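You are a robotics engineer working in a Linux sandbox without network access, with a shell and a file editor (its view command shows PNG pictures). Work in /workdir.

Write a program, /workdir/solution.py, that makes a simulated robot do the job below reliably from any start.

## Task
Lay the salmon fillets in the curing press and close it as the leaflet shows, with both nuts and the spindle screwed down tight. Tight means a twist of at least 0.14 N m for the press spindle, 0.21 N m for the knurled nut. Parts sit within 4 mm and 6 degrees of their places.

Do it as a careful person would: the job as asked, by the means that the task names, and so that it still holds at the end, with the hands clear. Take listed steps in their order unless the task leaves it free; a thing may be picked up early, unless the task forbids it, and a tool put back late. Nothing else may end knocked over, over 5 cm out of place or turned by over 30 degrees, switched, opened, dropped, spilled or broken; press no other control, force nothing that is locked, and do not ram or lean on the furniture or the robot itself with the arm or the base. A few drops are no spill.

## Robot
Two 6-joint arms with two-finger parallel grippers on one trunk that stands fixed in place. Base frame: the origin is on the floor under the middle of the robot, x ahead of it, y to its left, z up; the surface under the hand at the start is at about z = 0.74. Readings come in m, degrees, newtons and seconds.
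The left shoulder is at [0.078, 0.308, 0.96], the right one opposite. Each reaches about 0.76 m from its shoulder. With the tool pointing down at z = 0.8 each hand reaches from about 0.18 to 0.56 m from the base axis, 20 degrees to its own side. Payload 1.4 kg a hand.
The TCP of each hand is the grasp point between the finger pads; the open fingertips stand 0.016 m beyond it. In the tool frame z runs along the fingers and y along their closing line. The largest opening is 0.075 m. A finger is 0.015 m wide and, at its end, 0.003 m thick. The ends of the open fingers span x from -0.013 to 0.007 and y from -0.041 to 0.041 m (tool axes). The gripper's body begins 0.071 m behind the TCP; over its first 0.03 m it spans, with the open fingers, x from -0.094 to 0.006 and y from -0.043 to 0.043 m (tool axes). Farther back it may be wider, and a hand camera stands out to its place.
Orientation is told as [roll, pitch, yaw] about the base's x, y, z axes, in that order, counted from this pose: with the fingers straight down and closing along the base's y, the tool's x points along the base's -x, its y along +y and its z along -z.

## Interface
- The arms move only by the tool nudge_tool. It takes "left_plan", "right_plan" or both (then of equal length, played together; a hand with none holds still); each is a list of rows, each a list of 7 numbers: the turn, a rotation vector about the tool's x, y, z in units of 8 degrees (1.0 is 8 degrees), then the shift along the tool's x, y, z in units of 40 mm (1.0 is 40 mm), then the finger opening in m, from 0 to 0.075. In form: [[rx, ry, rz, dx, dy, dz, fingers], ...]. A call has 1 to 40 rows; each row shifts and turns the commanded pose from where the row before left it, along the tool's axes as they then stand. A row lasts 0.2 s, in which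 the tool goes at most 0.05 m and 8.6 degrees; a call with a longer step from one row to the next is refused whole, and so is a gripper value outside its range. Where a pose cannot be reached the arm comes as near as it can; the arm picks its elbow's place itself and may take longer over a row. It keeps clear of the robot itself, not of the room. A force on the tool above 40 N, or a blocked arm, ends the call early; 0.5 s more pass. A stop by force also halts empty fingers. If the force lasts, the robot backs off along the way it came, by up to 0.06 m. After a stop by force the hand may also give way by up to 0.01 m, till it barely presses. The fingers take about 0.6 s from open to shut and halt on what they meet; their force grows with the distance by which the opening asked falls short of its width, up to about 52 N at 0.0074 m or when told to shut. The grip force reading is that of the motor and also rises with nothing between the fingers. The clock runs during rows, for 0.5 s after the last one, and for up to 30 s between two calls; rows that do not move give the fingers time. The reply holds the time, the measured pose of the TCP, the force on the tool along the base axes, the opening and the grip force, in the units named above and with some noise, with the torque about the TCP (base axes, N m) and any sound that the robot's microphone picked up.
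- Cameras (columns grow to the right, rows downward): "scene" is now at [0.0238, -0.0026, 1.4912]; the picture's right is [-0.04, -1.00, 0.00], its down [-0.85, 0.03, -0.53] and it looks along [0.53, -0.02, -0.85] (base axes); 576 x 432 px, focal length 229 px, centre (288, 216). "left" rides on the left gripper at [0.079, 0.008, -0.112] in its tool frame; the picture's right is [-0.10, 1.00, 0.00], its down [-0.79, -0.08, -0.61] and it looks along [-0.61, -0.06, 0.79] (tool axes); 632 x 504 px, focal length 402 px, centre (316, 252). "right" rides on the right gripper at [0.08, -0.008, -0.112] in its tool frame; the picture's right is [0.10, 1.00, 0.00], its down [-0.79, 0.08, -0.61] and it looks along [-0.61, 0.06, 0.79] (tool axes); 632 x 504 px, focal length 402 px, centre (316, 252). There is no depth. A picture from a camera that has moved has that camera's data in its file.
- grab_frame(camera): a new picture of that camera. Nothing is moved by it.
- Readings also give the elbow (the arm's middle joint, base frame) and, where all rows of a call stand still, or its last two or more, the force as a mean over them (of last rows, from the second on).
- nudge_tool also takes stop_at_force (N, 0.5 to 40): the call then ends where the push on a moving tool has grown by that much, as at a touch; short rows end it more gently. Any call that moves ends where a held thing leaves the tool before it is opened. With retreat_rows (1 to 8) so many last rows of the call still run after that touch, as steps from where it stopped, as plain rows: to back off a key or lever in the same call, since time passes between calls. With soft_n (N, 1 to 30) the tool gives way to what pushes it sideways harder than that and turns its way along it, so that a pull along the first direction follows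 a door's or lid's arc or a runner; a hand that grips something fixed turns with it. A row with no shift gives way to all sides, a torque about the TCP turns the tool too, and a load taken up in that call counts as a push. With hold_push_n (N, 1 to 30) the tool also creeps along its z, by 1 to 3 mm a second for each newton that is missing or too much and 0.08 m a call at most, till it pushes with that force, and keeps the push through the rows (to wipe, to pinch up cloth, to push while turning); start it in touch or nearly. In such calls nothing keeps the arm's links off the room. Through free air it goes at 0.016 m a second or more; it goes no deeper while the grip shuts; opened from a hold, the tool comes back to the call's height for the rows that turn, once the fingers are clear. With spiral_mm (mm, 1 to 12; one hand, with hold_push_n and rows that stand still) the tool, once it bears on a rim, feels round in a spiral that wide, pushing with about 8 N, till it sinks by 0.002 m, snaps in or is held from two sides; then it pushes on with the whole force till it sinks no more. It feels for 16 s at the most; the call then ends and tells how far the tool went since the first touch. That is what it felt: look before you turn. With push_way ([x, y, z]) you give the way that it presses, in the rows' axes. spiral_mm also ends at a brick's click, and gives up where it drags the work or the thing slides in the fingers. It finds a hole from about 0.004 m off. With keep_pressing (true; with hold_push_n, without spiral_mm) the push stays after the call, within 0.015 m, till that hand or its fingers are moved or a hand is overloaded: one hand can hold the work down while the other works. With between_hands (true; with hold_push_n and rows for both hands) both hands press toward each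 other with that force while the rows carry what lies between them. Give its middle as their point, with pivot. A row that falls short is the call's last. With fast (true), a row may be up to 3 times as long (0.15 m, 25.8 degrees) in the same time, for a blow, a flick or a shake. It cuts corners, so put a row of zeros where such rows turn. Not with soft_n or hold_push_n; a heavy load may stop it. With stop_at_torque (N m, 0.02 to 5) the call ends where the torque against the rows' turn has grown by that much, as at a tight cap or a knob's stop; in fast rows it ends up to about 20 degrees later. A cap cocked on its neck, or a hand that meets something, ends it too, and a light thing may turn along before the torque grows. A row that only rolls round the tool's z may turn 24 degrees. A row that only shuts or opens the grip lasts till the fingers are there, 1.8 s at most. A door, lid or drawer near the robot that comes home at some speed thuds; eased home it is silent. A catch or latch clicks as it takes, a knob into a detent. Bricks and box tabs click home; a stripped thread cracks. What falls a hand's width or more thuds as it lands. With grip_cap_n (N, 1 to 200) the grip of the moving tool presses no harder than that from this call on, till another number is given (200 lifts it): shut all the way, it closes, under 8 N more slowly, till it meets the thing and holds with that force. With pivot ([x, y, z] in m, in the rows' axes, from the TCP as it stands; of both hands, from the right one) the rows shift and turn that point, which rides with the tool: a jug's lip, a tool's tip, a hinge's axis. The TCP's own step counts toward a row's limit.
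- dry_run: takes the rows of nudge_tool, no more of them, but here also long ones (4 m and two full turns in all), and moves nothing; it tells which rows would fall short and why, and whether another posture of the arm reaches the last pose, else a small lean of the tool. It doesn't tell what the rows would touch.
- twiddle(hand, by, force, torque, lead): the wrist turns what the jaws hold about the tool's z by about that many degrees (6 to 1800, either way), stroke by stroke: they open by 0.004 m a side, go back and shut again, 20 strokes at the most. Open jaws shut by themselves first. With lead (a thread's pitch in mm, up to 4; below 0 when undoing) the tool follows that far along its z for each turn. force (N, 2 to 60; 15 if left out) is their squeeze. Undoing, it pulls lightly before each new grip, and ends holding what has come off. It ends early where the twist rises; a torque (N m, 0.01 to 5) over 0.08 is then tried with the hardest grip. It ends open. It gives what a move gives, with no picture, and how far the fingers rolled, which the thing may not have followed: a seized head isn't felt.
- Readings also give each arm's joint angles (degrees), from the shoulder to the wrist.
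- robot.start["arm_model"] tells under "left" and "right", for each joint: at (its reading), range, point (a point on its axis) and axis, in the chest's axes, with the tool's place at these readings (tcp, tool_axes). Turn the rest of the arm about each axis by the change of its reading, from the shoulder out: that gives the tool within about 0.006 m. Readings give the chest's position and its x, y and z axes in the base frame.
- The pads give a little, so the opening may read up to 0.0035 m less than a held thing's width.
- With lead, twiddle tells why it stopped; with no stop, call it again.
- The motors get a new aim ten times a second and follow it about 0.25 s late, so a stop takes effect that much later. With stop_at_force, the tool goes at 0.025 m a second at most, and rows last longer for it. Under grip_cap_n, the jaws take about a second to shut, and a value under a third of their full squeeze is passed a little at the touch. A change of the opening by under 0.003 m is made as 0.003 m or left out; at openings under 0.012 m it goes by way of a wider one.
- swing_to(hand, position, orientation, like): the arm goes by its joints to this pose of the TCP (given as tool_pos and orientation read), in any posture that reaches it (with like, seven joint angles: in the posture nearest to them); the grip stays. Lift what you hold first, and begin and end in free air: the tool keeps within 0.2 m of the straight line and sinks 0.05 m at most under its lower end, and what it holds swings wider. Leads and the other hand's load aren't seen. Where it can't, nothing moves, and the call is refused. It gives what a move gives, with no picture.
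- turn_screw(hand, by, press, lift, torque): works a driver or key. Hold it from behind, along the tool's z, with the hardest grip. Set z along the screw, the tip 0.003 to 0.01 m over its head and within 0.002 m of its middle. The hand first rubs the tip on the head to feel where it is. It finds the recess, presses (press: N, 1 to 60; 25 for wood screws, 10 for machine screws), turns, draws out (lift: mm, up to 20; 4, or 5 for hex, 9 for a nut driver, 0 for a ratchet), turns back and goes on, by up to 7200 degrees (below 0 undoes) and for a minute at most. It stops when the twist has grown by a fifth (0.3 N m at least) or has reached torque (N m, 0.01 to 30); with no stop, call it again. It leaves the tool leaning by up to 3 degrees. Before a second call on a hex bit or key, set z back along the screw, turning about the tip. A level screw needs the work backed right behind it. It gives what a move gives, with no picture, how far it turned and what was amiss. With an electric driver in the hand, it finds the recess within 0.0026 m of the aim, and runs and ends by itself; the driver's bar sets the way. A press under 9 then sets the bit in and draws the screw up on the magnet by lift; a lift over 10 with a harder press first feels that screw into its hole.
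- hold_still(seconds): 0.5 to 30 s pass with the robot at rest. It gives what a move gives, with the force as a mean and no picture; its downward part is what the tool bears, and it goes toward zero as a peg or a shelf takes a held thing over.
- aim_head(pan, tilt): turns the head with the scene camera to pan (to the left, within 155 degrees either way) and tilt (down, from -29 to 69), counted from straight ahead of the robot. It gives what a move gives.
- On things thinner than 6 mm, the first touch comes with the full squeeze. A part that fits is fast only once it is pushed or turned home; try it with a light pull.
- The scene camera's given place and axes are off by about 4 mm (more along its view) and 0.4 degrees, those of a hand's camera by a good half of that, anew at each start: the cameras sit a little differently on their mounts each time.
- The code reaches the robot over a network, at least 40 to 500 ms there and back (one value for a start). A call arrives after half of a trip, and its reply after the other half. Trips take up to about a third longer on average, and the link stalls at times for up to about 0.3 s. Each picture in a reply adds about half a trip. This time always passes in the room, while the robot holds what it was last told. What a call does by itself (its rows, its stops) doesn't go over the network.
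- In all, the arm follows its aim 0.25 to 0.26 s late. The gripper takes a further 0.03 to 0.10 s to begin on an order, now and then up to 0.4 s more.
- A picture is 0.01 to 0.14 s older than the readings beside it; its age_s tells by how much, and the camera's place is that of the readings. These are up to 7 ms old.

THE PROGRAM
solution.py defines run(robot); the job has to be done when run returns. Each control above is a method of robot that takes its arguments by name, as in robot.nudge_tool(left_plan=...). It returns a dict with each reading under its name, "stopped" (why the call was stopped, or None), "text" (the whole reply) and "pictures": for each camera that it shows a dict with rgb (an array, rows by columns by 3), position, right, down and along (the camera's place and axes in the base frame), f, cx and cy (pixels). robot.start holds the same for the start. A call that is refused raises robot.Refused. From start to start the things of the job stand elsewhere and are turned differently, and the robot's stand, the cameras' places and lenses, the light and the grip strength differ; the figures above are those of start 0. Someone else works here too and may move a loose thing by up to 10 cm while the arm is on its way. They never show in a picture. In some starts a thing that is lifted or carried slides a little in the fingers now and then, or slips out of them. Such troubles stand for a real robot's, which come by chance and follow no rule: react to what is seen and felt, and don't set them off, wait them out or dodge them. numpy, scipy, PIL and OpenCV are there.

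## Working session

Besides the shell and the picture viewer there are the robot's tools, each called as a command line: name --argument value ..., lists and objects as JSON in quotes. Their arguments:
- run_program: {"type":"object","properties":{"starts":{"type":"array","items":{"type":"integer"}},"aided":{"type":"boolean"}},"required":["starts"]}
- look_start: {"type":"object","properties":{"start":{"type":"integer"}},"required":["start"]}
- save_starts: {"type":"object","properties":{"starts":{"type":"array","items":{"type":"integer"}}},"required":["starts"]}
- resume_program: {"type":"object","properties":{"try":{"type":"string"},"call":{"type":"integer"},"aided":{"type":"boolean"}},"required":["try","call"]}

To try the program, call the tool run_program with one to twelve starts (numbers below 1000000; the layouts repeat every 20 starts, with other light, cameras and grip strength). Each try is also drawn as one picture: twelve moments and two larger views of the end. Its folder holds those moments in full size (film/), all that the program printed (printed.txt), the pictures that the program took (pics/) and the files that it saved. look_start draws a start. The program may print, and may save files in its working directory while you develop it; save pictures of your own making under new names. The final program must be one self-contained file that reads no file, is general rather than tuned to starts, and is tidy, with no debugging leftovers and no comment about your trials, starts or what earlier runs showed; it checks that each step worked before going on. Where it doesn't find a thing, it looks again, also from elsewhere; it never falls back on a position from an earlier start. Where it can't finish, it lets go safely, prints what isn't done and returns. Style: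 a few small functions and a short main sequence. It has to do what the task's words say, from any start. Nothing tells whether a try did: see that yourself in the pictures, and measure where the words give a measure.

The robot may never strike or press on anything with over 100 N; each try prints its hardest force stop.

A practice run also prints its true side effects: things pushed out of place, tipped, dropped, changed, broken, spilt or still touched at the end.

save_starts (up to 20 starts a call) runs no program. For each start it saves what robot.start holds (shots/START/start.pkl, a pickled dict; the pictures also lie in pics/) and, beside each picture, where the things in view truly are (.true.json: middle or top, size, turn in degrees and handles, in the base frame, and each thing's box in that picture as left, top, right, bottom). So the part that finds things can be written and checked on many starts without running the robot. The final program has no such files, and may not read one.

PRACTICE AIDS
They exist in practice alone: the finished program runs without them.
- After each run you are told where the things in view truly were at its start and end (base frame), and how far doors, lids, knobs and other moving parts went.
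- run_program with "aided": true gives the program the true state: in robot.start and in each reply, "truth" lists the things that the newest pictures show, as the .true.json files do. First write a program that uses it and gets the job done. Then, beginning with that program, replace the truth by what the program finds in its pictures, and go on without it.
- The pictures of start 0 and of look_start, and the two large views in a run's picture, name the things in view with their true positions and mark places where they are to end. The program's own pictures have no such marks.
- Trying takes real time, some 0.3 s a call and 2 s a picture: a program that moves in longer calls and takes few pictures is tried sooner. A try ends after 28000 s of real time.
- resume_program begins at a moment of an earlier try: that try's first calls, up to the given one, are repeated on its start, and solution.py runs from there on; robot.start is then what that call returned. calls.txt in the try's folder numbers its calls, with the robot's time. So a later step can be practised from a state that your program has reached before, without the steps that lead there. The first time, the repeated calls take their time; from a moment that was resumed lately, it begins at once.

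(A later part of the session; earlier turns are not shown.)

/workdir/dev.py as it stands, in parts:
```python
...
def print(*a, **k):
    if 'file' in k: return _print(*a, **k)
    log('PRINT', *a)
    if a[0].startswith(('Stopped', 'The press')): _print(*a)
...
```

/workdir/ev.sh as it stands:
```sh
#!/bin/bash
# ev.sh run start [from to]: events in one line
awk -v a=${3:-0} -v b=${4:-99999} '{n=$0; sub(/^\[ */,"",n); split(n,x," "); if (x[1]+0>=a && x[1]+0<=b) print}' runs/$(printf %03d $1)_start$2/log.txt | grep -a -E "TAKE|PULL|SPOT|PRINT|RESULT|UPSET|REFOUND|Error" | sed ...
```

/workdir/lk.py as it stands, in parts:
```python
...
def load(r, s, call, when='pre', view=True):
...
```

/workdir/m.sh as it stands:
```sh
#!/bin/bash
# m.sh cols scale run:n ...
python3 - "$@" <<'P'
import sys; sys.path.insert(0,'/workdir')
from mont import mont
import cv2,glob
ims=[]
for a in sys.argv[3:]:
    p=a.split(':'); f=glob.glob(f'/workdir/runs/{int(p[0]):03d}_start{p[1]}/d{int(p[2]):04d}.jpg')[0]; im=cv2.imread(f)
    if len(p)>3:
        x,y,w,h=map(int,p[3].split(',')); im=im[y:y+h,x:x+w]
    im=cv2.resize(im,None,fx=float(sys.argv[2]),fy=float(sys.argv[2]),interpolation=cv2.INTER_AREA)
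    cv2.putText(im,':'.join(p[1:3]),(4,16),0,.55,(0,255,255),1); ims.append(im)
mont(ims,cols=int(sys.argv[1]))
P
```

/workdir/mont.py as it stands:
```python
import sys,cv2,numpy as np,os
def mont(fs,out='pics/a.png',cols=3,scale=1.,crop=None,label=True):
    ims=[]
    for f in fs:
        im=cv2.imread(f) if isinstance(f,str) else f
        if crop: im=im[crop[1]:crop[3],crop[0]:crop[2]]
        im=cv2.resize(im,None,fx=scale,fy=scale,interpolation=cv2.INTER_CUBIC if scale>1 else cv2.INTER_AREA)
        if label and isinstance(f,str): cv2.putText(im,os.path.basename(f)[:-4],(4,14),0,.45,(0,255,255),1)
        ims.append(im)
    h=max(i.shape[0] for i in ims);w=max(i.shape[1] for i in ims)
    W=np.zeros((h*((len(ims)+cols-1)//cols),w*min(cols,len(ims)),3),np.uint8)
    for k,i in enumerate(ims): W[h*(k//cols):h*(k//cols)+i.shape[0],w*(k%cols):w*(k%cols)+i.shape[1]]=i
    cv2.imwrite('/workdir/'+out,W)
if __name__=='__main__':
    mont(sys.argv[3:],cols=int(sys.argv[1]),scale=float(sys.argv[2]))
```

```bash
cd /workdir && cat src/g_cell.py src/i_screw.py; cat t73.py
```

```text
# ---------------------------------------------------------------- looking

STOCK = (BASE, LEAFLET, DISH, BOARD, PLATE, RACK, BEAM, BLOCK, FILLET, FILLET, LEMON, LEMON, CUCUMBER, CUCUMBER,
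         COLLAR, COLLAR, NUT, NUT, SPINDLE, SACHET, CAP)


def viewpoint(arm, target, distance, tilt, roll=0., above=18., aside=0.):
    """The pose from which the hand camera sees the target so many degrees above its picture's middle."""
    angle = np.radians(38 - above)
    seen = arm.mount[:3, 3] + distance * np.array([-np.sin(angle), 0, np.cos(angle)])
    for more in range(0, 40, 3):
        T = hand_pose((0, 0, 0), heading(np.subtract(target, arm.shoulder)) + aside, tilt + more, roll)
        T = shift(*np.subtract(target, apply(T, seen))) @ T
        if strain(arm.joints(T)) < 1.5:
            break
    return T


def doubt_after(world, arm, q, thing):
    """How unsure (mm) the thing's pose would still be after a picture taken at these joint angles.
    Over the table's level that pose counts from the base."""
    eye, base = copy.copy(arm), world.of(BASE)[0]
    eye.q, eye.width = q, OPEN
    sight = Sight(arm.sample, eye)
    eye.mask_hand(sight)
    arm.other.mask_hand(sight)
    info, known = sight.promise(thing, world.things), world.belief.cov[np.ix_(thing.at, thing.at)]
    if thing.pose[2, 3] > TABLE + .02:
        A, H = adjoint(inv(thing.pose) @ base.pose), world.coupling(base, thing)
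        unsure = A @ inv(sight.promise(base, world.things) + np.diag(spread(1.2, .4) ** -2)) @ A.T
        info, known = solve(np.eye(6) + info @ unsure, info), H @ world.belief.cov @ H.T
    cov = inv(info + inv(known + np.diag(spread(.7, .7) ** 2)))
    return 1000 * np.sqrt(np.diag(cov) @ np.repeat([1, thing.kind.radius ** 2 / 3], 3))


def way_to_view(world, arm, thing):
    """The route to the clear pose from which the arm's camera tells most about the thing, if there is one."""
    space, target = Space(world, arm, beside=True), apply(thing.pose, thing.kind.box[0])
    for distances, asides in ((.2, .26, .33, .4), (0, -35, 35)), ((.26, .4, .48, .56), (0, -35, 35, -70, 70)):
        views = []
        for distance, tilt, roll, aside in itertools.product(distances, (0, 25, 45), (0, -60, 60), asides):
            T = viewpoint(arm, target, distance + thing.kind.radius / 2, tilt, roll, 13, aside)
            if (q := arm.joints(T)) is not None and q[2] < 145 and (cost := space.crowding(q, OPEN)) < .7:
                views.append((cost + strain(q) / 4 + abs(q - arm.q).max() / 300 + doubt_after(world, arm, q, thing), T))
        for _, T in sorted(views, key=lambda view: view[0])[:15]:
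            with contextlib.suppress(Trouble):
                return route(world, arm, T, OPEN)


class Cell:
    """The robot and what it knows."""

    def __init__(self, robot):
        self.robot, self.world = robot, World()
        self.head = Head(self.world.belief)
        self.arms = [Arm(robot, name, self.world.belief) for name in ('left', 'right')]
        self.arms[0].other, self.arms[1].other = self.arms[::-1]
        self.stock = [self.world.add(kind) for kind in STOCK]
        self.base, self.out, self.last = self.stock[0], self.arms[0], None

    def move(self, arm, goal, opening):
        """Takes an arm to a pose; where no way has room to spare, a close one does."""
        for margin, bend in itertools.product((1, .2), ((0, 0, 0), (-25, 0, 25), (-25, 20, 5), (-20, 0, 0))):
            with contextlib.suppress(Trouble):
                legs = route(self.world, arm, goal, opening, margin, bend)
                break
        else:
            arm.failed += [q for q in [arm.joints(goal)] if q is not None]
            raise Trouble(f'the {arm.name} arm has no clear way')
        arm.travel(legs, opening)

    def park(self, arm, alone=False):
        """Takes an arm home; if it cannot get there, the other goes first."""
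        try:
            if norm(arm.tool[:3, 3] - arm.home[:3, 3]) > .05:
                self.move(arm, arm.home, arm.opening)
        except Trouble:
            if alone:
                raise
            self.park(arm.other, True)
            self.park(arm, True)

    def clear(self):
        for arm in sorted(self.arms, key=lambda arm: arm is self.out):
            self.park(arm)

    def go(self, arm, goal, opening=OPEN):
        """Brings one arm to a pose, with the other out of its way. A hand with a load stays shut."""
        self.park(arm.other)
        self.out = arm
        self.move(arm, goal, arm.opening if arm.load else opening)

    def watch(self, arm, thing):
        """Brings an empty hand to where it sees the thing well, if there is such a place."""
        if way := way_to_view(self.world, arm, thing):
            arm.travel(way, OPEN)

    def search(self, view):
        for thing in self.stock:
            if thing not in self.world.things:
                self.world.find(view, thing)
        for spindle, block in itertools.product(self.world.of(SPINDLE), self.world.of(BLOCK)):
            stands = lean(spindle.pose) < 20 and spindle.pose[2, 3] < TABLE + .01
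            if stands and norm((spindle.pose - block.pose)[:2, 3]) > .012:
                self.world.lay(block, shift(*spindle.pose[:2, 3], TABLE), 3, 15)

    def overview(self):
        self.clear()
        return View(self.robot.grab_frame(camera='scene')['pictures']['scene'], self.head)

    def scan(self, arm, *view):
        """Searches from a viewpoint, if the arm can get there."""
        with contextlib.suppress(Trouble):
            self.go(arm, viewpoint(arm, *view))
            self.look(arm)
            self.search(self.last)

    def locate(self, kind, near):
        """The loose thing of that kind that is nearest to a place. If none is known, it is looked for from all sides."""
        def loose():
            return [thing for thing in self.world.of(kind) if not thing.carrier]
        if not loose():
            self.search(self.overview())
        for (x, y), arm in itertools.product(((.5, .05), (.42, .35), (.36, .05), (.68, .3), (.68, 0)), self.arms):
            if not loose():
                self.scan(arm, (x, y * arm.side, TABLE), .4, 10)
        if not loose():
            raise Trouble(f'the {kind.name} was not found')
        return min(loose(), key=lambda thing: norm(thing.pose[:3, 3] - near))

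    def look(self, arm, sought=None):
        """Takes a picture with the hand and brings the belief up to date; a loose part that has left its place
        is sought round it. Gives how well each thing fits."""
        view = self.last = arm.view()
        shares = self.world.review(view)
        for thing, share in shares.items():
            if not thing.carrier and thing.kind in SITES and share < (.55 if thing is sought else .3):
                plain = thing is sought or len(view.outline(thing, self.world.things)[0]) > 50
                if plain and self.world.find(view, thing, thing.pose[:3, 3]):
                    shares[thing] = 1
        return shares

    def survey(self):
        """Finds all parts from above, then learns each arm's errors from views of the press."""
        for arm in self.arms:
            for turn in (0, -25, 25):
                arm.follow([arm.joints(hand_pose((.55, .3 * arm.side, 1.1), turn, 60))], .04)
                if arm.find_mount(View(self.robot.grab_frame(camera=arm.name)['pictures'][arm.name], arm)) > .7:
                    break
            arm.follow([arm.joints(arm.home)], .04)
        self.robot.aim_head(pan=0, tilt=54)
        view = self.overview()
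        self.world.find_table(view)
        self.search(view)
        middle = apply(self.locate(BASE, np.zeros(3)).pose, [0, 0, .03])
        for arm in self.arms:
            self.go(arm, viewpoint(arm, middle, .4, 15))
            doubt = self.world.belief.cov.copy()
            self.world.measure(arm.view(), self.base, .3)
            self.world.belief.cov = doubt
            self.look(arm)
            for target in ((middle, .36, 22, 60), (middle, .36, 22, -60), ((.44, .32 * arm.side, .75), .4, 6, 0, 14),
                           ((.68, .25 * arm.side, .75), .44, 20)):
                self.scan(arm, *target)


# ---------------------------------------------------------------- screwing

# A thread's travel and pitch, and the squeeze with which it is turned.
THREADS = {NUT: (.0068, .00125, 28), SPINDLE: (.0205, .004, 17)}
# The twist that the joints' friction may add to a reading.
FRICTION = .16


def swing(arm, axis, tool, start, end, touch):
    """Swings the hand about a vertical axis. Gives whether the pads have slipped on the way."""
    path = [arm.joints(axis @ spin('z', a) @ tool) for a in np.linspace(start, end, 2 + int(abs(end - start) / 4))]
    try:
        arm.follow([q for q in path if q is not None] or [arm.q], .03, touch, 2 if touch else 3, 6 if touch else 8)
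    except Trouble as trouble:
        if arm.load or 'left the tool' not in str(trouble):
            raise
        return True


def start_thread(cell, arm, seat):
    """Sets a nut on its stud and turns it on, until it withstands a light pull."""
    thing = arm.load
    for aside in DITHER:
        feel(cell, arm, lambda: seat(0), [0, 0, 0], aside, .004)
        axis = level(thing.pose, thing.pose[2, 3])
        swing(arm, shift(z=-.002) @ axis, inv(axis) @ arm.tool, 0, -55, True)
        arm.creep(thing.place[:3, 3], [(0, 0, .005)])
        cell.world.unsettle(cell.base, 1, 1)
        check_hold(cell, arm, True)
        if (thing.pose - seat(0))[2, 3] < .0015:
            return arm.creep(thing.place[:3, 3], [(0, 0, -.001)])
    raise Trouble(f'the {thing.kind.name} does not catch its thread')


def widest_sweep(world, arms, thing, axis, travel):
    """The grip that can swing farthest round a screw, now and once that has sunk: the grip and its two end angles."""
    _, site, width, depth, _ = SITES[thing.kind][0]
    best = (0, None)
    for arm, tilt in itertools.product(arms, range(0, 61, 10)):
        space, tool = Space(world, arm, thing), site @ grip_at(depth, tilt, 0)

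        def clear(T):
            q = arm.joints(T)
            return strain(q) < 1.5 and space.clearances(q, width + .014).min() > 1.2
        good = [all(clear(shift(.003, 0, z) @ axis @ spin('z', a) @ tool) for z in (.015, -travel)) for a in range(0, 360, 10)]
        runs = [list(run) for ok, run in itertools.groupby(range(-360, 360, 10), lambda a: good[a // 10]) if ok]
        for run in runs:
            if (worth := min(run[-1] - run[0], 200) - tilt / 3) > best[0]:
                best = worth, (Grip(0, arm, site, tool, width, depth, opening=width + .014), run[-1], run[0])
    if best[1] is None:
        raise Trouble(f'the {thing.kind.name} cannot be turned')
    return best[1]


def stroke(arm, axis, grip, angles, squeeze, limit):
    """Grips a screw, swings on through the angles until the twist passes the limit or the pads slip,
    lets go and swings back. Gives the twist that was felt last and the angle turned."""
    arm.jaws(0, grip_cap_n=squeeze)
    try:
        if not grip.fits(arm.width):
            raise Trouble('the fingers have missed the screw')
        for a, b in zip(angles, angles[1:]):
            slipped = swing(arm, axis, grip.tool, a, b, True)
            felt = (arm.torque + np.cross((arm.tool - axis)[:3, 3], arm.force))[2]
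            if slipped or felt > limit:
                break
    finally:
        arm.let_go(grip.opening)
    b += wrap(heading((inv(axis) @ arm.tool @ inv(grip.tool))[:3, 0]) - b)
    swing(arm, axis, grip.tool, b, angles[0], False)
    return felt, angles[0] - b


def tighten(cell, task):
    """Turns a screw down. The squeeze sets the twist at which the pads slip on it,
    so it is tight when it has stopped sinking and that twist is felt."""
    thing, world = task.thing, cell.world
    travel, pitch, squeeze = THREADS[thing.kind]

    def axis():
        return shift(z=(thing.pose - task.goal())[2, 3]) @ task.goal()

    def height():
        world.belief.widen(thing, spread((0, 0, 1), (0, 0, 10)))
        world.unsettle(cell.base, .5, .5)
        cell.look(arm)
        return (thing.pose - task.goal())[2, 3]
    grip, start, end = widest_sweep(world, cell.arms, thing, axis(), max(0, travel + (axis() - task.goal())[2, 3]))
    arm, limit, firm = grip.arm, task.torque + FRICTION, 0
    approach(cell, arm, thing, inv(thing.pose) @ axis() @ spin('z', start) @ grip.tool, grip.opening)
    z = height()
    for _ in range(8 + round(2 * travel / pitch * 360 / (start - end))):
        arm.trim(axis() @ spin('z', start) @ grip.tool, FINGERTIPS, .0018)
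        near = z + travel < pitch * (start - end) / 360 + .001
        felt, turned = stroke(arm, axis(), grip, np.linspace(start, end, 2 + near * (start - end) // 40), squeeze, limit)
        thing.place = thing.place @ spin('z', -turned * (felt < limit))
        before, z = z, height()
        still = z < -travel / 2 and before - z < .0003 + .3 * pitch * turned / 360
        firm = firm + (felt > limit) if still else 0
        if firm == 2:
            return rise(arm)
        squeeze *= 1.1 if still and felt < limit else 1
    raise Trouble(f'the {thing.kind.name} does not get tight')
import os; os.environ['OMP_NUM_THREADS']=os.environ['OPENBLAS_NUM_THREADS']='1'
from lk import *
from multiprocessing import Pool
def desc(g):
    G=inv(g.site)@g.tool; return f"{g.arm.name[0]} c{g.cost:.0f} w{g.width*1000:.0f} t{np.degrees(np.arctan2(-G[2,0],-G[2,2])):.0f} s{np.degrees(np.arcsin(G[0,1])):.0f} o{g.opening*1000:.0f}"
def plan(cell,t):
    w=cell.world; task=[k for st in leaflet(cell) for k in st if k.kind is t.kind][0]; out=[]; t0=time.time()
    for _ in range(5):
        try:
            if g:=choose(w,t,t.pose,placings(w,cell.arms,t,t.pose,task)): out.append('PUT '+desc(g)); break
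            if g:=choose(w,t,t.pose,grips(cell.arms,t.kind,t.pose,True)):
                a=g.arm; q=a.q; a.q=a.joints(t.pose@g.tool); a.width=g.width; w.attach(t,a,g.site); a.load=t
                try: T=free_spot(w,a,task)
                finally: a.load=None; a.q=q; a.width=OPEN
                w.lay(t,T,1,1); out.append(desc(g)+f' >{lean(T):.0f}')
            else:
                _,C,legs,T=choose_pull(w,cell.arms,t); out.append(f'pull z{(legs[0][2]-TABLE)*1000:.0f} {((legs[-1]-legs[0])[:2]*1000).round()} t{180-lean(C):.0f}'); w.lay(t,T,1,1)
        except Trouble as e: out.append(str(e)); break
    return ' | '.join(out)+f' {time.time()-t0:.0f}s'
def first(r,s,name):
    c0=[int(l[1:].split()[0]) for l in open(rundir(r,s)+'/log.txt',errors='ignore') if f'TAKE {name}' in l or f'PULL {name}' in l][0]
    cell,arm,_,R=load(r,s,max(c for c in looks(r,s) if c<=c0),'post',False); return cell,cell.stock[R['sought']]
def job(x):
    r,s,name,k,turn=x; cell,t=first(r,s,name)
    if k is not None: cell.world.lay(t,shift(*t.pose[:2,3],TABLE)@spin('z',turn)@t.kind.tumbles[k],1,1)
    return f"{s} {name} {k} {turn} r{min(norm((t.pose[:3,3]-a.shoulder)[:2]) for a in cell.arms):.2f}: "+plan(cell,t)
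if __name__=='__main__':
    J=[(r,s,'spindl',None,0) for r,s in((30,6),(30,16),(30,17),(30,18),(26,13),(26,4),(26,8),(30,14),(25,3))]
    J+=[(30,s,'spindl',0,0) for s in (11,10,7)]+[(30,s,'nut',0,a) for s,a in ((5,0),(7,90),(10,180),(12,250))]+[(30,s,'nut',1,0) for s in (5,14)]+[(30,5,'cap',1,0),(30,7,'collar',0,30)]
    for o in Pool(2).imap(job,J): print(o)
```

```bash
cd /workdir && time timeout 570 python3 t73.py
```

```text
6 spindl None 0 r0.71: pull z17 [-27.  24.] t70 | r c6 w15 t54 s-15 o43 >74 | PUT r c0 w47 t0 s0 o69 3s
16 spindl None 0 r0.68: l c5 w15 t58 s-0 o22 >74 | PUT l c0 w47 t0 s-0 o69 2s
17 spindl None 0 r0.73: r c5 w15 t58 s0 o37 >74 | PUT r c1 w47 t20 s0 o69 2s
18 spindl None 0 r0.74: r c5 w15 t62 s-15 o43 >74 | PUT r c0 w47 t10 s0 o69 2s
13 spindl None 0 r0.65: r c4 w15 t50 s-15 o43 >74 | PUT r c0 w47 t0 s-0 o69 2s
4 spindl None 0 r0.63: r c1 w12 t45 s0 o34 >74 | PUT r c0 w47 t-0 s0 o69 2s
8 spindl None 0 r0.61: r c1 w12 t38 s-0 o34 >74 | PUT r c0 w47 t10 s0 o69 2s
14 spindl None 0 r0.63: r c3 w15 t38 s0 o37 >74 | PUT r c0 w47 t10 s0 o69 2s
3 spindl None 0 r0.56: r c2 w12 t38 s-15 o40 >74 | PUT r c0 w47 t20 s0 o69 3s
11 spindl 0 0 r0.49: r c2 w12 t65 s0 o34 >74 | PUT l c0 w47 t10 s0 o69 2s
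10 spindl 0 0 r0.45: r c2 w12 t65 s0 o34 >74 | PUT r c0 w47 t-0 s-0 o69 2s
7 spindl 0 0 r0.63: r c2 w12 t65 s-0 o34 >74 | PUT r c0 w47 t0 s0 o69 2s
5 nut 0 0 r0.56: r c8 w30 t30 s0 o52 >90 | PUT r c1 w30 t-0 s0 o52 3s
7 nut 0 90 r0.35: PUT r c1 w30 t-0 s0 o52 1s
10 nut 0 180 r0.39: r c2 w30 t50 s0 o52 >0 | PUT r c0 w30 t20 s-0 o43 3s
12 nut 0 250 r0.42: r c1 w30 t45 s0 o52 >0 | PUT r c1 w30 t30 s-0 o43 3s
5 nut 1 0 r0.57: r c10 w30 t45 s-0 o43 >90 | PUT r c1 w30 t-0 s-0 o52 2s
14 nut 1 0 r0.62: r c11 w30 t45 s-0 o43 >90 | PUT r c1 w30 t-15 s-0 o52 4s
5 cap 1 0 r0.70: pull z14 [-75. -28.] t57 | r c10 w37 t45 s-0 o50 >90 | PUT r c1 w37 t-15 s-0 o59 4s
7 collar 0 30 r0.47: PUT l c3 w28 t-0 s0 o50 1s
real	0m25.072s
user	0m49.020s
sys	0m0.056s
```

```bash
cd /workdir && ls runs; ls runs/031* | head -20; ./ev.sh 31 8 | tail -30 | cut -c1-220
```

```text
002_start3
003_start3
004_start3
005_start3
006_start23
006_start3
007_start0
007_start1
007_start12
007_start13
007_start14
007_start17
007_start2
007_start5
007_start6
007_start9
008_start14
008_start2
009_start1
009_start14
009_start25
010_start0
010_start3
011_start0
012_start0
013_start0
014_start0
015_start0
015_start5
016_start0
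016_start5
016_start9
017_start0
018_start0
018_start5
018_start9
019_start0
019_start1
019_start13
019_start2
019_start5
019_start9
020_start0
020_start12
020_start5
021_start10
021_start11
021_start3
021_start4
021_start7
021_start8
022_start10
022_start3
022_start4
022_start8
023_start0
023_start27
024_start0
024_start1
024_start2
024_start3
024_start5
024_start9
025_start3
026_start10
026_start11
026_start12
026_start13
026_start14
026_start15
026_start16
026_start17
026_start4
026_start6
026_start7
026_start8
027_start12
027_start14
027_start18
027_start19
027_start7
027_start8
028_start12
028_start19
028_start7
028_start8
029_start14
029_start15
029_start19
029_start2
029_start4
029_start7
030_start10
030_start11
030_start12
030_start13
030_start14
030_start16
030_start17
030_start18
030_start19
030_start5
030_start6
030_start7
031_start0
031_start1
031_start13
031_start14
031_start16
031_start17
031_start18
031_start2
031_start4
031_start6
031_start8
031_start9
runs/031_start0:
calls.txt
calls_full.txt
d0011.jpg
d0013.jpg
d0015.jpg
d0017.jpg
d0019.jpg
d0023.jpg
d0025.jpg
d0027.jpg
d0029.jpg
d0031.jpg
d0034.jpg
d0036.jpg
d0038.jpg
d0046.jpg
d0047.jpg
d0051.jpg
d0057.jpg
34 REFOUND; 36 spi rR w12 l74 t38; > 74 2s; 58 RESULT ok spindl 1 tilt 71/64; 58 spi rR w12 l71 t50; 83 UPSET spindl tilt 65/64; 87 RESULT ok spindl 0 tilt 74/64; 89 RESULT ok nut 0 ; 89 nut lR w30 l0 t45; > 90 2s; 115 U
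```

```bash
cd /workdir && ls shots | head -50 | tr '\n' ' '; ls shots/8 shots/8/pics; python3 - <<'E'
import json,glob
for s in range(20):
    f=glob.glob(f'shots/{s}/pics/*scene*.true.json')
    if not f: continue
    d=json.load(open(f[0]))
    if s==0: print(type(d), str(d)[:600])
E
grep -n "cap" runs/031_start8/log.txt | cut -c1-200 | head -30
```

```text
0 1 10 11 12 13 14 15 16 17 18 19 2 3 4 5 6 7 8 9 shots/8:
pics
start.pkl

shots/8/pics:
000_left.json
000_left.png
000_left.true.json
000_right.json
000_right.png
000_right.true.json
000_scene.json
000_scene.png
000_scene.true.json
<class 'dict'> {'time_s': 0.0, 'things': [{'name': 'press base', 'centre': [0.483, 0.052, 0.822], 'size': [0.28, 0.15, 0.164], 'yaw': -92.0, 'tilt': 0, 'foot_top_z': [0.74, 0.904], 'box': [228, 193, 307, 237]}, {'name': 'curing dish', 'centre': [0.41, 0.313, 0.758], 'size': [0.184, 0.118, 0.036], 'yaw': -88.0, 'tilt': 0, 'foot_top_z': [0.74, 0.776], 'box': [164, 219, 223, 256]}, {'name': 'drain rack', 'centre': [0.551, 0.307, 0.769], 'size': [0.172, 0.106, 0.058], 'yaw': -94.0, 'tilt': 0, 'foot_top_z': [0.74, 0.798], 'box': [176, 195, 228, 219]}, {'name': 'salmon fillet', 'centre': [0.419, -0.144, 0.761], 's
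19:[ 40   88.4] look r 0.5s w33.6 spindl 0.95 err[0. 0. 0.] tilt 74/74 | low: cap0.5
87:[160  333.1] view r cap dist 0.22 az 154 el 39 2s
88:[162  339.9] look r 0.4s w74.9 cap 1.00 err[ 4.  1. -2.] tilt 0/0 | low:
89:[162  339.9] PRINT thrust cap: the thrust cap has moved
90:[162  339.9] view r cap dist 0.28 az 159 el 30 2s
91:[164  343.6] look r 0.1s w74.9 cap 0.88 err[ 3.  1. -2.] tilt 0/0 | low:
92:[164  343.6] PRINT thrust cap: the thrust cap is out of reach
93:[164  343.6] view r cap dist 0.28 az 159 el 30 2s
94:[166  347.1] look r 0.2s w74.9 cap 0.79 err[ 3.  1. -2.] tilt 0/0 | low:
95:[166  347.1] PRINT thrust cap: the thrust cap is out of reach
96:[166  347.1] view r cap dist 0.28 az 159 el 30 2s
97:[168  350.9] look r 0.1s w74.9 cap 0.88 err[ 3.  1. -2.] tilt 0/0 | low:
98:[168  350.9] PRINT thrust cap: the thrust cap is out of reach
99:[168  350.9] view r cap dist 0.28 az 159 el 30 1s
100:[170  354.2] look r 0.1s w74.9 cap 0.87 err[ 3.  1. -2.] tilt 0/0 | low:
101:[170  354.2] PRINT thrust cap: the thrust cap is out of reach
102:[170  354.2] view r cap dist 0.28 az 159 el 30 2s
103:[172  357.7] look r 0.1s w74.9 cap 0.89 err[ 3.  1. -2.] tilt 0/0 | low:
104:[172  357.7] PRINT thrust cap: the thrust cap is out of reach
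105:[172  357.7] view r cap dist 0.22 az 161 el 20 1s
106:[174  361.3] look r 0.1s w74.9 cap 0.82 err[ 3.  1. -2.] tilt 0/0 | low:
107:[174  361.3] PRINT thrust cap: the thrust cap is out of reach
108:[174  361.3] view r cap dist 0.22 az 161 el 20 1s
109:[176  364.6] look r 0.1s w74.9 cap 0.82 err[ 3.  1. -2.] tilt 0/0 | low:
110:[176  364.6] PRINT thrust cap: the thrust cap is out of reach
111:[176  364.6] view r cap dist 0.22 az 161 el 20 1s
112:[178  368.0] look r 0.1s w74.9 cap 0.82 err[ 3.  1. -2.] tilt 0/0 | low:
113:[178  368.0] PRINT thrust cap: the thrust cap is out of reach
114:[178  368.0] view r cap dist 0.22 az 161 el 20 1s
115:[180  371.4] look r 0.2s w74.9 cap 0.79 err[ 3.  1. -2.] tilt 0/0 | low:
```

```bash
cd /workdir && cat dev.py; cat st.sh ev.sh lg.sh
```

```text
# ======================= DEV HARNESS (not part of the final program)
import copyreg, pickle, os, time, traceback, glob, sys, types
np.set_printoptions(precision=1, suppress=True, linewidth=200)
KINDS = {k.name: k for k in list(globals().values()) if isinstance(k, Kind)}
class _Save(pickle.Pickler):
    def persistent_id(s, o):
        if isinstance(o, Kind): return ('kind', o.name)
        if isinstance(o, Spy): return ('robot', 0)
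        if isinstance(o, Sight): return ('none', 0)
        if isinstance(o, type) and globals().get(o.__name__) is o and o.__module__ == Kind.__module__: return ('class', o.__name__)
class _Load(pickle.Unpickler):
    def persistent_load(s, p): return {'kind': lambda n: KINDS[n], 'robot': lambda n: SPY, 'none': lambda n: None, 'class': lambda n: globals()[n]}[p[0]](p[1])
SPY = None
def log(*a):
    with open('log.txt', 'a') as f: print(f'[{SPY.calls:3d} {SPY.time:6.1f}]', *a, file=f)
class Spy:
    def __init__(s, r): s.r, s.calls, s.time, s.start, s.Refused, s.truth, s.reply, s.n = r, 0, r.start.get('time', 0), r.start, r.Refused, None, r.start, 0
    def __getattr__(s, name):
        def call(**kw):
            s.calls += 1
            r = getattr(s.r, name)(**kw); s.time = r.get('time', s.time); s.truth = r.get('truth') if name == 'grab_frame' else s.truth
            if name != 'grab_frame': s.reply = r
            for x in r.get('truth') or []:
                if x['name'] == 'press base':
                    now = (*x['centre'], x['yaw'])
                    if s.__dict__.get('was', now) != now: log('   BASE MOVED', name, now)
                    s.was = now
            with open('calls_full.txt', 'a') as f: print(s.calls, name, {k: (len(v) if k.endswith('plan') else v) for k, v in kw.items()}, '\n   ', r['text'].replace('\n', ' | ')[:1500], file=f)
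            extra = [l for l in r['text'].split('\n') if not l.startswith(('time', 'left_', 'right_', 'chest', 'head', 'left joints', 'right joints', 'stops so far'))] if name != 'grab_frame' else []
            if extra: log('   !', name, ' | '.join(extra)[:300])
            return r
        return call
def short(t): return t.kind.name.replace('press ', '').replace(' slice', '').split()[-1][:6]
def verr(cell, t):
    """error against the truth, relative to the base, mm"""
    T = SPY.truth or []; out = ''
    for x in T:
        if x['name'] == 'press base': cell.tbase = x
    if not hasattr(cell, 'tbase'): return ''
    b = cell.tbase; B = shift(b['centre'][0], b['centre'][1], TABLE) @ spin('z', b['yaw']); E = cell.base.pose
    if (B[:3, 0] @ E[:3, 0]) < 0: B = B @ spin('z', 180)
    c = apply(B @ inv(E) @ t.pose, [0, 0, t.kind.solids[:, 6].max() / 2]); d = [(c - x['centre'], x) for x in T if x['name'] == t.kind.name]
    if not d: return ''
    e, x = min(d, key=lambda a: norm(a[0]))
    return f"err{(e * 1000).round(0)} tilt {lean(t.pose):.0f}/{x['tilt']}"
FOCUS = [None]
_look = Cell.look
def look(cell, arm, sought=None):
    t0 = time.process_time(); r = _look(cell, arm, sought); v = cell.last; SPY.n += 1
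    im = cv2.resize(v.rgb[..., ::-1], None, fx=2, fy=2, interpolation=cv2.INTER_CUBIC)
    for t in cell.world.things:
        for u in v.project(apply(t.pose, v.outline(t, cell.world.things)[0])):
            cv2.circle(im, tuple(int(a) for a in np.round(u * 2 + .5)), 1, (0, 255, 0) if r.get(t, 0) > .55 else (0, 0, 255), -1)
    cv2.imwrite(f'd{SPY.calls:04d}.jpg', im)
    f = arm.load or arm.other.load or sought or FOCUS[0]
    log('look', arm.name[0], f'{time.process_time() - t0:.1f}s', f'w{arm.width * 1000:.1f}', *([short(f), f'{r.get(f, -1):.2f}', verr(cell, f)] if f else []),
        *(['inhand', f.place[:3, 3] * 1000] if f and f.held else []), *(['off', offset(TASK[0], f)] if f and TASK[0] and TASK[0].kind is f.kind and offset(TASK[0], f) else []), '| low:', *[f'{short(t)}{s:.1f}' for t, s in r.items() if s < .55])
    return r
Cell.look = look
_trim = Arm.trim
def trim(arm, goal, points, within):
    m = lambda: f"{arm.miss(goal, points).mean(0) * 1000 * [1, 1, 2]}{norm(arm.miss(goal, points), axis=1).max() * 1000:.1f}"
    c = SPY.calls; a = m(); _trim(arm, goal, points, within)
    if SPY.calls > c: log('trim', a, '->', m(), SPY.calls - c, 'calls')
Arm.trim = trim
_take = take
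def take(cell, thing, grip):
    FOCUS[0] = thing; G = inv(grip.site) @ grip.tool
    log('TAKE', short(thing), thing.pose[:3, 3] * 1000, grip.arm.name, 'ROUGH' * (grip.final is None), f'cost {grip.cost:.1f} w{grip.width * 1000:.0f} lean {lean(thing.pose):.0f} tilt {np.degrees(np.arctan2(-G[2, 0], -G[2, 2])):.0f} swing {np.degrees(np.arcsin(G[0, 1])):.0f} open {grip.opening * 1000:.0f} at', grip.site[:3, 3] * 1000)
    return _take(cell, thing, grip)
_creep = Arm.creep
def creep(arm, point, moves):
    a = apply(arm.tool, point); f = arm.force; _creep(arm, point, moves)
    log('creep', np.array(moves[-1]) * 1000, 'went', (apply(arm.tool, point) - a) * 1000, 'F', f, '->', arm.force)
Arm.creep = creep
_follow = Arm.follow
def follow(arm, path, step, touch=False, rest=3, degrees=7, **options):
    g = arm.gain; _follow(arm, path, step, touch, rest, degrees, **options)
    with open('lag.txt', 'a') as f: _print(SPY.calls, arm.name[0], int(touch), rest, f'{g:.2f}', *(path[-1] - arm.q).round(2), *((arm.links(path[-1])[6] - arm.links(arm.q)[6])[:3, 3] * 1000).round(2), *arm.q.round(0), *arm.force, file=f)
Arm.follow = follow
_print = print
def print(*a, **k):
    if 'file' in k: return _print(*a, **k)
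    log('PRINT', *a)
    if a[0].startswith(('Stopped', 'The press')): _print(*a)
_pull = choose_pull
def choose_pull(world, arms, thing):
    FOCUS[0] = thing; t0 = time.process_time(); r = _pull(world, arms, thing)
    log('PULL', short(thing), thing.pose[:3, 3] * 1000, r[0].name, 'catch', r[1][:3, 3] * 1000, 'q', r[0].joints(r[1]), 'legs', *[l[:2] * 1000 for l in np.diff(r[2], axis=0)], 'z', round((r[2][0][2] - TABLE) * 1000), f'{time.process_time() - t0:.0f}s'); return r
_spot = free_spot
def free_spot(world, arm, task):
    t0 = time.process_time(); T = _spot(world, arm, task); log('SPOT', T[:3, 3] * 1000, round(bearing(T)), 'lean', round(lean(T)), f'{time.process_time() - t0:.0f}s'); return T
TASK = [None]
def offset(task, thing):
    off = inv(task.goal()) @ thing.pose
    return f'{off[:3, 3] * 1000} turn {wrap(heading(off[:3, 0]), thing.kind.period or 1):.1f} lean {lean(off):.1f}' if norm(off[:3, 3]) < .07 else ''
_met = Task.met_by
def met_by(task, thing, *a):
    r = _met(task, thing, *a); TASK[0] = task
    if offset(task, thing): log('SEATED' if r else 'NOT SEATED', short(thing), offset(task, thing))
    return r
Task.met_by = met_by
_install = install
def install(cell, task):
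    was = task.thing; TASK[0] = task; _install(cell, task)
    if was is None: snap(cell, f'{10 - len(cell.layers)} {task.kind.name}')
_init, _survey, _leaflet, _run = Cell.__init__, Cell.survey, leaflet, run
def init(cell, robot): cell.__dict__.update(restore().__dict__) if SPY.time > 5 else _init(cell, robot)
def survey(cell):
    if SPY.time < 5: _survey(cell); snap(cell, 'survey')
def leaflet(cell):
    if SPY.time < 5: cell.layers = _leaflet(cell)
    cell.layers[:] = [l for l in cell.layers if not all(getattr(t, 'tight', 0) for t in l)]
    return cell.layers
Cell.__init__, Cell.survey = init, survey
_bv = way_to_view
def way_to_view(world, arm, thing):
    t0 = time.process_time(); r = _bv(world, arm, thing)
    if not thing.held: FOCUS[0] = thing
    if r is None: log('NO VIEW'); return r
    d = (arm.true_pose(r[-1][0][-1]) @ arm.mount)[:3, 3] - thing.pose[:3, 3]; log('view', arm.name[0], short(thing), f'dist {norm(d):.2f} az {heading(d):.0f} el {np.degrees(np.arcsin(d[2] / norm(d))):.0f} {time.process_time() - t0:.0f}s'); return r
def start_no(): return int(os.getcwd().split('_start')[-1])
def torque(arm): return np.array(SPY.reply[arm.name + '_wrist_torque'])
def jt(arm):
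    L = arm.links(arm.q); f = force(arm); return arm.axes(L).T @ np.r_[f, torque(arm) + np.cross(L[6][:3, 3], f)]
def force(arm): return np.array(SPY.reply[arm.name + '_force'])
def snap(cell, tag):
    SPY.hold_still(seconds=.5)
    with open(f'snap_{SPY.time:.1f}.pkl', 'wb') as f: _Save(f).dump((cell, SPY.calls))
    log('SNAP', tag)
def restore():
    """the cell of the snapshot taken at the time at which this try begins"""
    s = os.getcwd().split('_start')[-1]
    files = sorted(glob.glob(f'/workdir/runs/*_start{s}/snap_*.pkl'), key=lambda f: (abs(float(f.split('snap_')[1][:-4]) - SPY.time) // .3, -os.path.getmtime(f)))
    with open(files[0], 'rb') as f: cell, SPY.calls = _Load(f).load()
    log('RESTORED', files[0]); return cell
def run(robot):
    global SPY
    SPY = Spy(robot)
    try: _run(SPY)
    except Exception: log(traceback.format_exc()); _print(traceback.format_exc()[-150:])
    log('END cpu', round(time.process_time()))
def record(cell):
    S = cell.stock; car = lambda t: None if t.carrier is None else t.carrier.name if t.held else 'base'
    return dict(cov=cell.world.belief.cov.astype(np.float32), head=(cell.head.error.copy(), cell.head.told, cell.head.white),
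                arms=[dict(error=a.error.copy(), mount=a.mount, q=a.q.copy(), width=a.width, white=a.white, opening=a.opening, load=S.index(a.load) if a.load else None) for a in cell.arms],
                things=[(t.place.copy(), car(t), t in cell.world.things) for t in S], rim=cell.world.rim)
_look0 = Cell.look
def look(cell, arm, sought=None):
    pre = record(cell); r = _look0(cell, arm, sought); post = record(cell); del post['cov']
    os.makedirs('rec', exist_ok=True)
    with open(f'rec/{SPY.calls:04d}.pkl', 'wb') as f:
        pickle.dump(dict(pre=pre, post=post, arm=arm.name, sought=cell.stock.index(sought) if sought else None, shares={cell.stock.index(t): s for t, s in r.items()}, truth=SPY.truth), f)
    return r
Cell.look = look
def tru(name, p):
    T = [x for x in SPY.reply.get('truth') or SPY.truth or [] if x['name'] == name]
    if not T: return ''
    x = min(T, key=lambda x: norm(np.array(x['centre']) - p)); return f"TRUE {x['centre']} yaw {x['yaw']} tilt {x['tilt']}"
_swing = swing
def swing(arm, axis, tool, start, end, touch):
    r = _swing(arm, axis, tool, start, end, touch)
    if touch:
        T = inv(axis @ spin('z', end)) @ arm.tool @ inv(tool); m = arm.torque + np.cross(arm.tool[:3, 3] - axis[:3, 3], arm.force)
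        log('swing', round(start), round(end), 'at', T[:3, 3] * 1000, 'az', round(heading(T[:3, 0]), 1), 'F', arm.force, f'Mz {m[2]:.3f} ({arm.torque[2]:.2f})', f'w{arm.width * 1000:.1f}', tru('press spindle', axis[:3, 3]) if FOCUS[0].kind is SPINDLE else '')
    return r
_ws = widest_sweep
def widest_sweep(*a):
    g, s, e = r = _ws(*a); log('SWEEP', g.arm.name, s, e, 'tilt', round(180 - lean(g.tool))); return r
_tighten = tighten
def tighten(cell, task):
    TASK[0] = task; FOCUS[0] = task.thing; _tighten(cell, task); task.tight = True; snap(cell, 'tight')
#!/bin/bash
# st.sh RUN [starts]: troubles by start
r=$(printf %03d $1); shift
for d in $(if [ $# = 0 ]; then ls -dv runs/${r}_start*; else for s in $@; do echo runs/${r}_start$s; done; fi); do echo "== ${d#runs/} $(tail -1 $d/log.txt | cut -c1-40) takes $(grep -ac TAKE $d/log.txt) pulls $(grep -ac PULL $d/log.txt)"; grep -a -E "PRINT|Error" $d/log.txt | grep -a -v -E "PRINT (Stopped|The press)" | sed -E 's/^\[ *([0-9]+) [^]]*\] PRINT [^:]*: the /\1 /' | cut -c1-95 | awk '{c=$1; $1=""; if(!($0 in n)){o[++k]=$0; f[$0]=c}; n[$0]++} END{for(i=1;i<=k;i++) printf " %s:%s%s;", f[o[i]], o[i], (n[o[i]]>1?" x" n[o[i]]:""); if(k) print ""}'; done
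#!/bin/bash
# ev.sh run start [from to]: events in one line
awk -v a=${3:-0} -v b=${4:-99999} '{n=$0; sub(/^\[ */,"",n); split(n,x," "); if (x[1]+0>=a && x[1]+0<=b) print}' runs/$(printf %03d $1)_start$2/log.txt | grep -a -E "TAKE|PULL|SPOT|PRINT|RESULT|UPSET|REFOUND|Error" | sed -E -e 's/^\[ *([0-9]+) +[0-9.]+\]/\1/' -e 's/TAKE (...)[a-z]* \[[^]]*\] (.)[a-z]* (R?)(OUGH)? cost ([0-9]+)[.0-9]* (w[0-9]+) lean ([0-9]+) tilt ([-0-9]+) swing ([-0-9]+).*/\1 \2\3 \6 l\7 t\8 s\9/' -e 's/ s-?0$//' -e 's/PULL (...).*/PULL \1/' -e 's/^[0-9]+ SPOT.*lean /> /' -e 's/PRINT [^:]*: the /! /' -e 's/(press|knurled|thrust|salmon) [a-z]+ ?//' -e 's/err\[[^]]*\]//' -e 's/ +/ /g' | awk '{k=$0; sub(/^[0-9]+ /,"",k); if(k==p){n++}else{if(n>1)printf " x%d",n; printf "%s%s",(NR>1?"; ":""),$0; n=1}; p=k} END{if(n>1)printf " x%d",n; print ""}'
#!/bin/bash
# lg.sh run start from to
awk -v a=$3 -v b=$4 '{n=$0; sub(/^\[ */,"",n); split(n,x," "); if (x[1]+0>=a && x[1]+0<=b) print}' /workdir/runs/$(printf %03d $1)_start$2/log.txt | sed -E -e 's/^\[ *([0-9]+) +[0-9.]+\]/\1/' -e 's/look (.) [0-9.]+s/\1/' -e 's/ \| low:$//' -e 's/\[ +/[/g' -e 's/ +/ /g' -e 's/\.( |\])/\1/g' | cut -c1-170
```

```bash
cd /workdir && python3 - <<'E'
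import json,glob,numpy as np
for s in range(20):
    f=glob.glob(f'shots/{s}/pics/*scene*.true.json')
    d=json.load(open(f[0]))['things']
    out=[]
    for t in d:
        c=np.array(t['centre'][:2]); r=min(np.linalg.norm(c-[.078,y]) for y in (.308,-.308))
        if r>.6 and t['name'] not in ('leaflet',): out.append(f"{t['name'].split()[-1][:6]} {c} {r:.2f}")
    print(s,'; '.join(out))
E
./m.sh 2 0.5 31:8:162 31:8:164
```

```text
0 slice [ 0.79  -0.255] 0.71; beam [0.637 0.065] 0.61; spindl [ 0.728 -0.151] 0.67
1 beam [ 0.689 -0.001] 0.68; spindl [ 0.75  -0.199] 0.68
2 
3 fillet [ 0.743 -0.125] 0.69; cap [ 0.766 -0.368] 0.69; beam [0.652 0.04 ] 0.63
4 cap [ 0.709 -0.184] 0.64; spindl [ 0.719 -0.285] 0.64
5 slice [ 0.709 -0.24 ] 0.63; cap [ 0.709 -0.062] 0.68
6 beam [0.652 0.04 ] 0.63; spindl [ 0.794 -0.201] 0.72
7 cap [ 0.653 -0.135] 0.60; beam [ 0.691 -0.015] 0.68
8 slice [ 0.745 -0.196] 0.68; beam [0.653 0.106] 0.61; spindl [ 0.675 -0.106] 0.63
9 beam [ 0.755 -0.086] 0.71; spindl [ 0.686 -0.28 ] 0.61
10 fillet [ 0.765 -0.238] 0.69
11 fillet [ 0.719 -0.344] 0.64
12 slice [ 0.77  -0.151] 0.71; slice [ 0.719 -0.228] 0.65; beam [0.657 0.032] 0.64
13 fillet [ 0.703 -0.149] 0.64; spindl [ 0.742 -0.299] 0.66
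14 beam [ 0.698 -0.19 ] 0.63
15 cap [ 0.72  -0.381] 0.65
16 cap [ 0.701 -0.165] 0.64; spindl [ 0.714 -0.013] 0.70
17 cap [ 0.769 -0.249] 0.69; beam [0.658 0.019] 0.65; spindl [ 0.773 -0.395] 0.70
18 cap [ 0.697 -0.256] 0.62; spindl [ 0.766 -0.122] 0.71
19 slice [ 0.756 -0.367] 0.68; beam [ 0.602 -0.01 ] 0.60
```

View /workdir/pics/a.png

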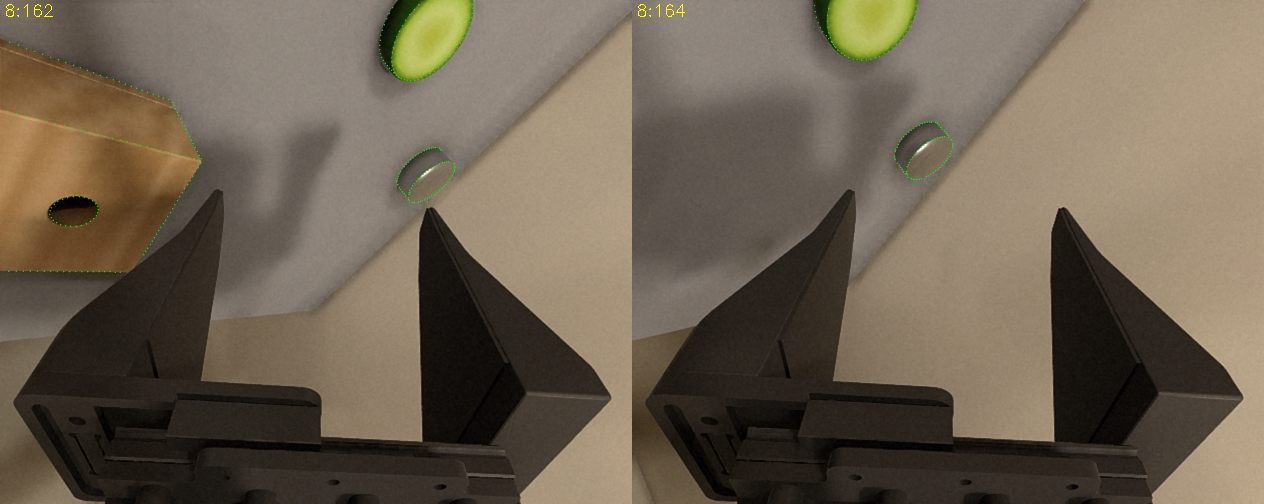

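```bash
cd /workdir && python3 - <<'E'
import json,glob,numpy as np,pickle
for s in range(20):
    names=[]
    for f in glob.glob(f'shots/{s}/pics/*.true.json'):
        for t in json.load(open(f))['things']:
            if t['name']=='thrust cap': names.append(t['centre'][:2])
    print(s,names[:1],end='; ')
print()
for run in ('031_start8','026_start8','028_start8'):
    last=None
    for f in sorted(glob.glob(f'runs/{run}/rec/*.pkl')):
        R=pickle.load(open(f,'rb'))
        for t in R['truth'] or []:
            if t['name']=='thrust cap' and t['centre']!=last and t['centre'][2]<.76: last=t['centre']; print(run,f[-8:-4],last)
E
grep -a -n "TAKE cap\|PULL cap" runs/0*_start8/log.txt | cut -c1-200
```

```text
0 []; 1 [[0.477, -0.444]]; 2 [[0.58, -0.529]]; 3 [[0.766, -0.368]]; 4 [[0.709, -0.184]]; 5 [[0.709, -0.062]]; 6 [[0.556, -0.436]]; 7 [[0.653, -0.135]]; 8 []; 9 [[0.65, -0.431]]; 10 [[0.474, -0.334]]; 11 []; 12 [[0.547, -0.321]]; 13 [[0.509, -0.336]]; 14 [[0.49, -0.447]]; 15 [[0.72, -0.381]]; 16 [[0.701, -0.165]]; 17 [[0.769, -0.249]]; 18 [[0.697, -0.256]]; 19 [[0.437, -0.496]]; 
031_start8 0011 [0.747, -0.278, 0.748]
031_start8 0162 [0.842, -0.255, 0.748]
026_start8 0011 [0.747, -0.278, 0.748]
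028_start8 0011 [0.747, -0.278, 0.748]
runs/026_start8/log.txt:297:[485  810.0] TAKE cap [ 747.  -281.2  739.9] right  cost 4.0 tilt 50 swing 0 open 50 at [0. 0. 8.]
```

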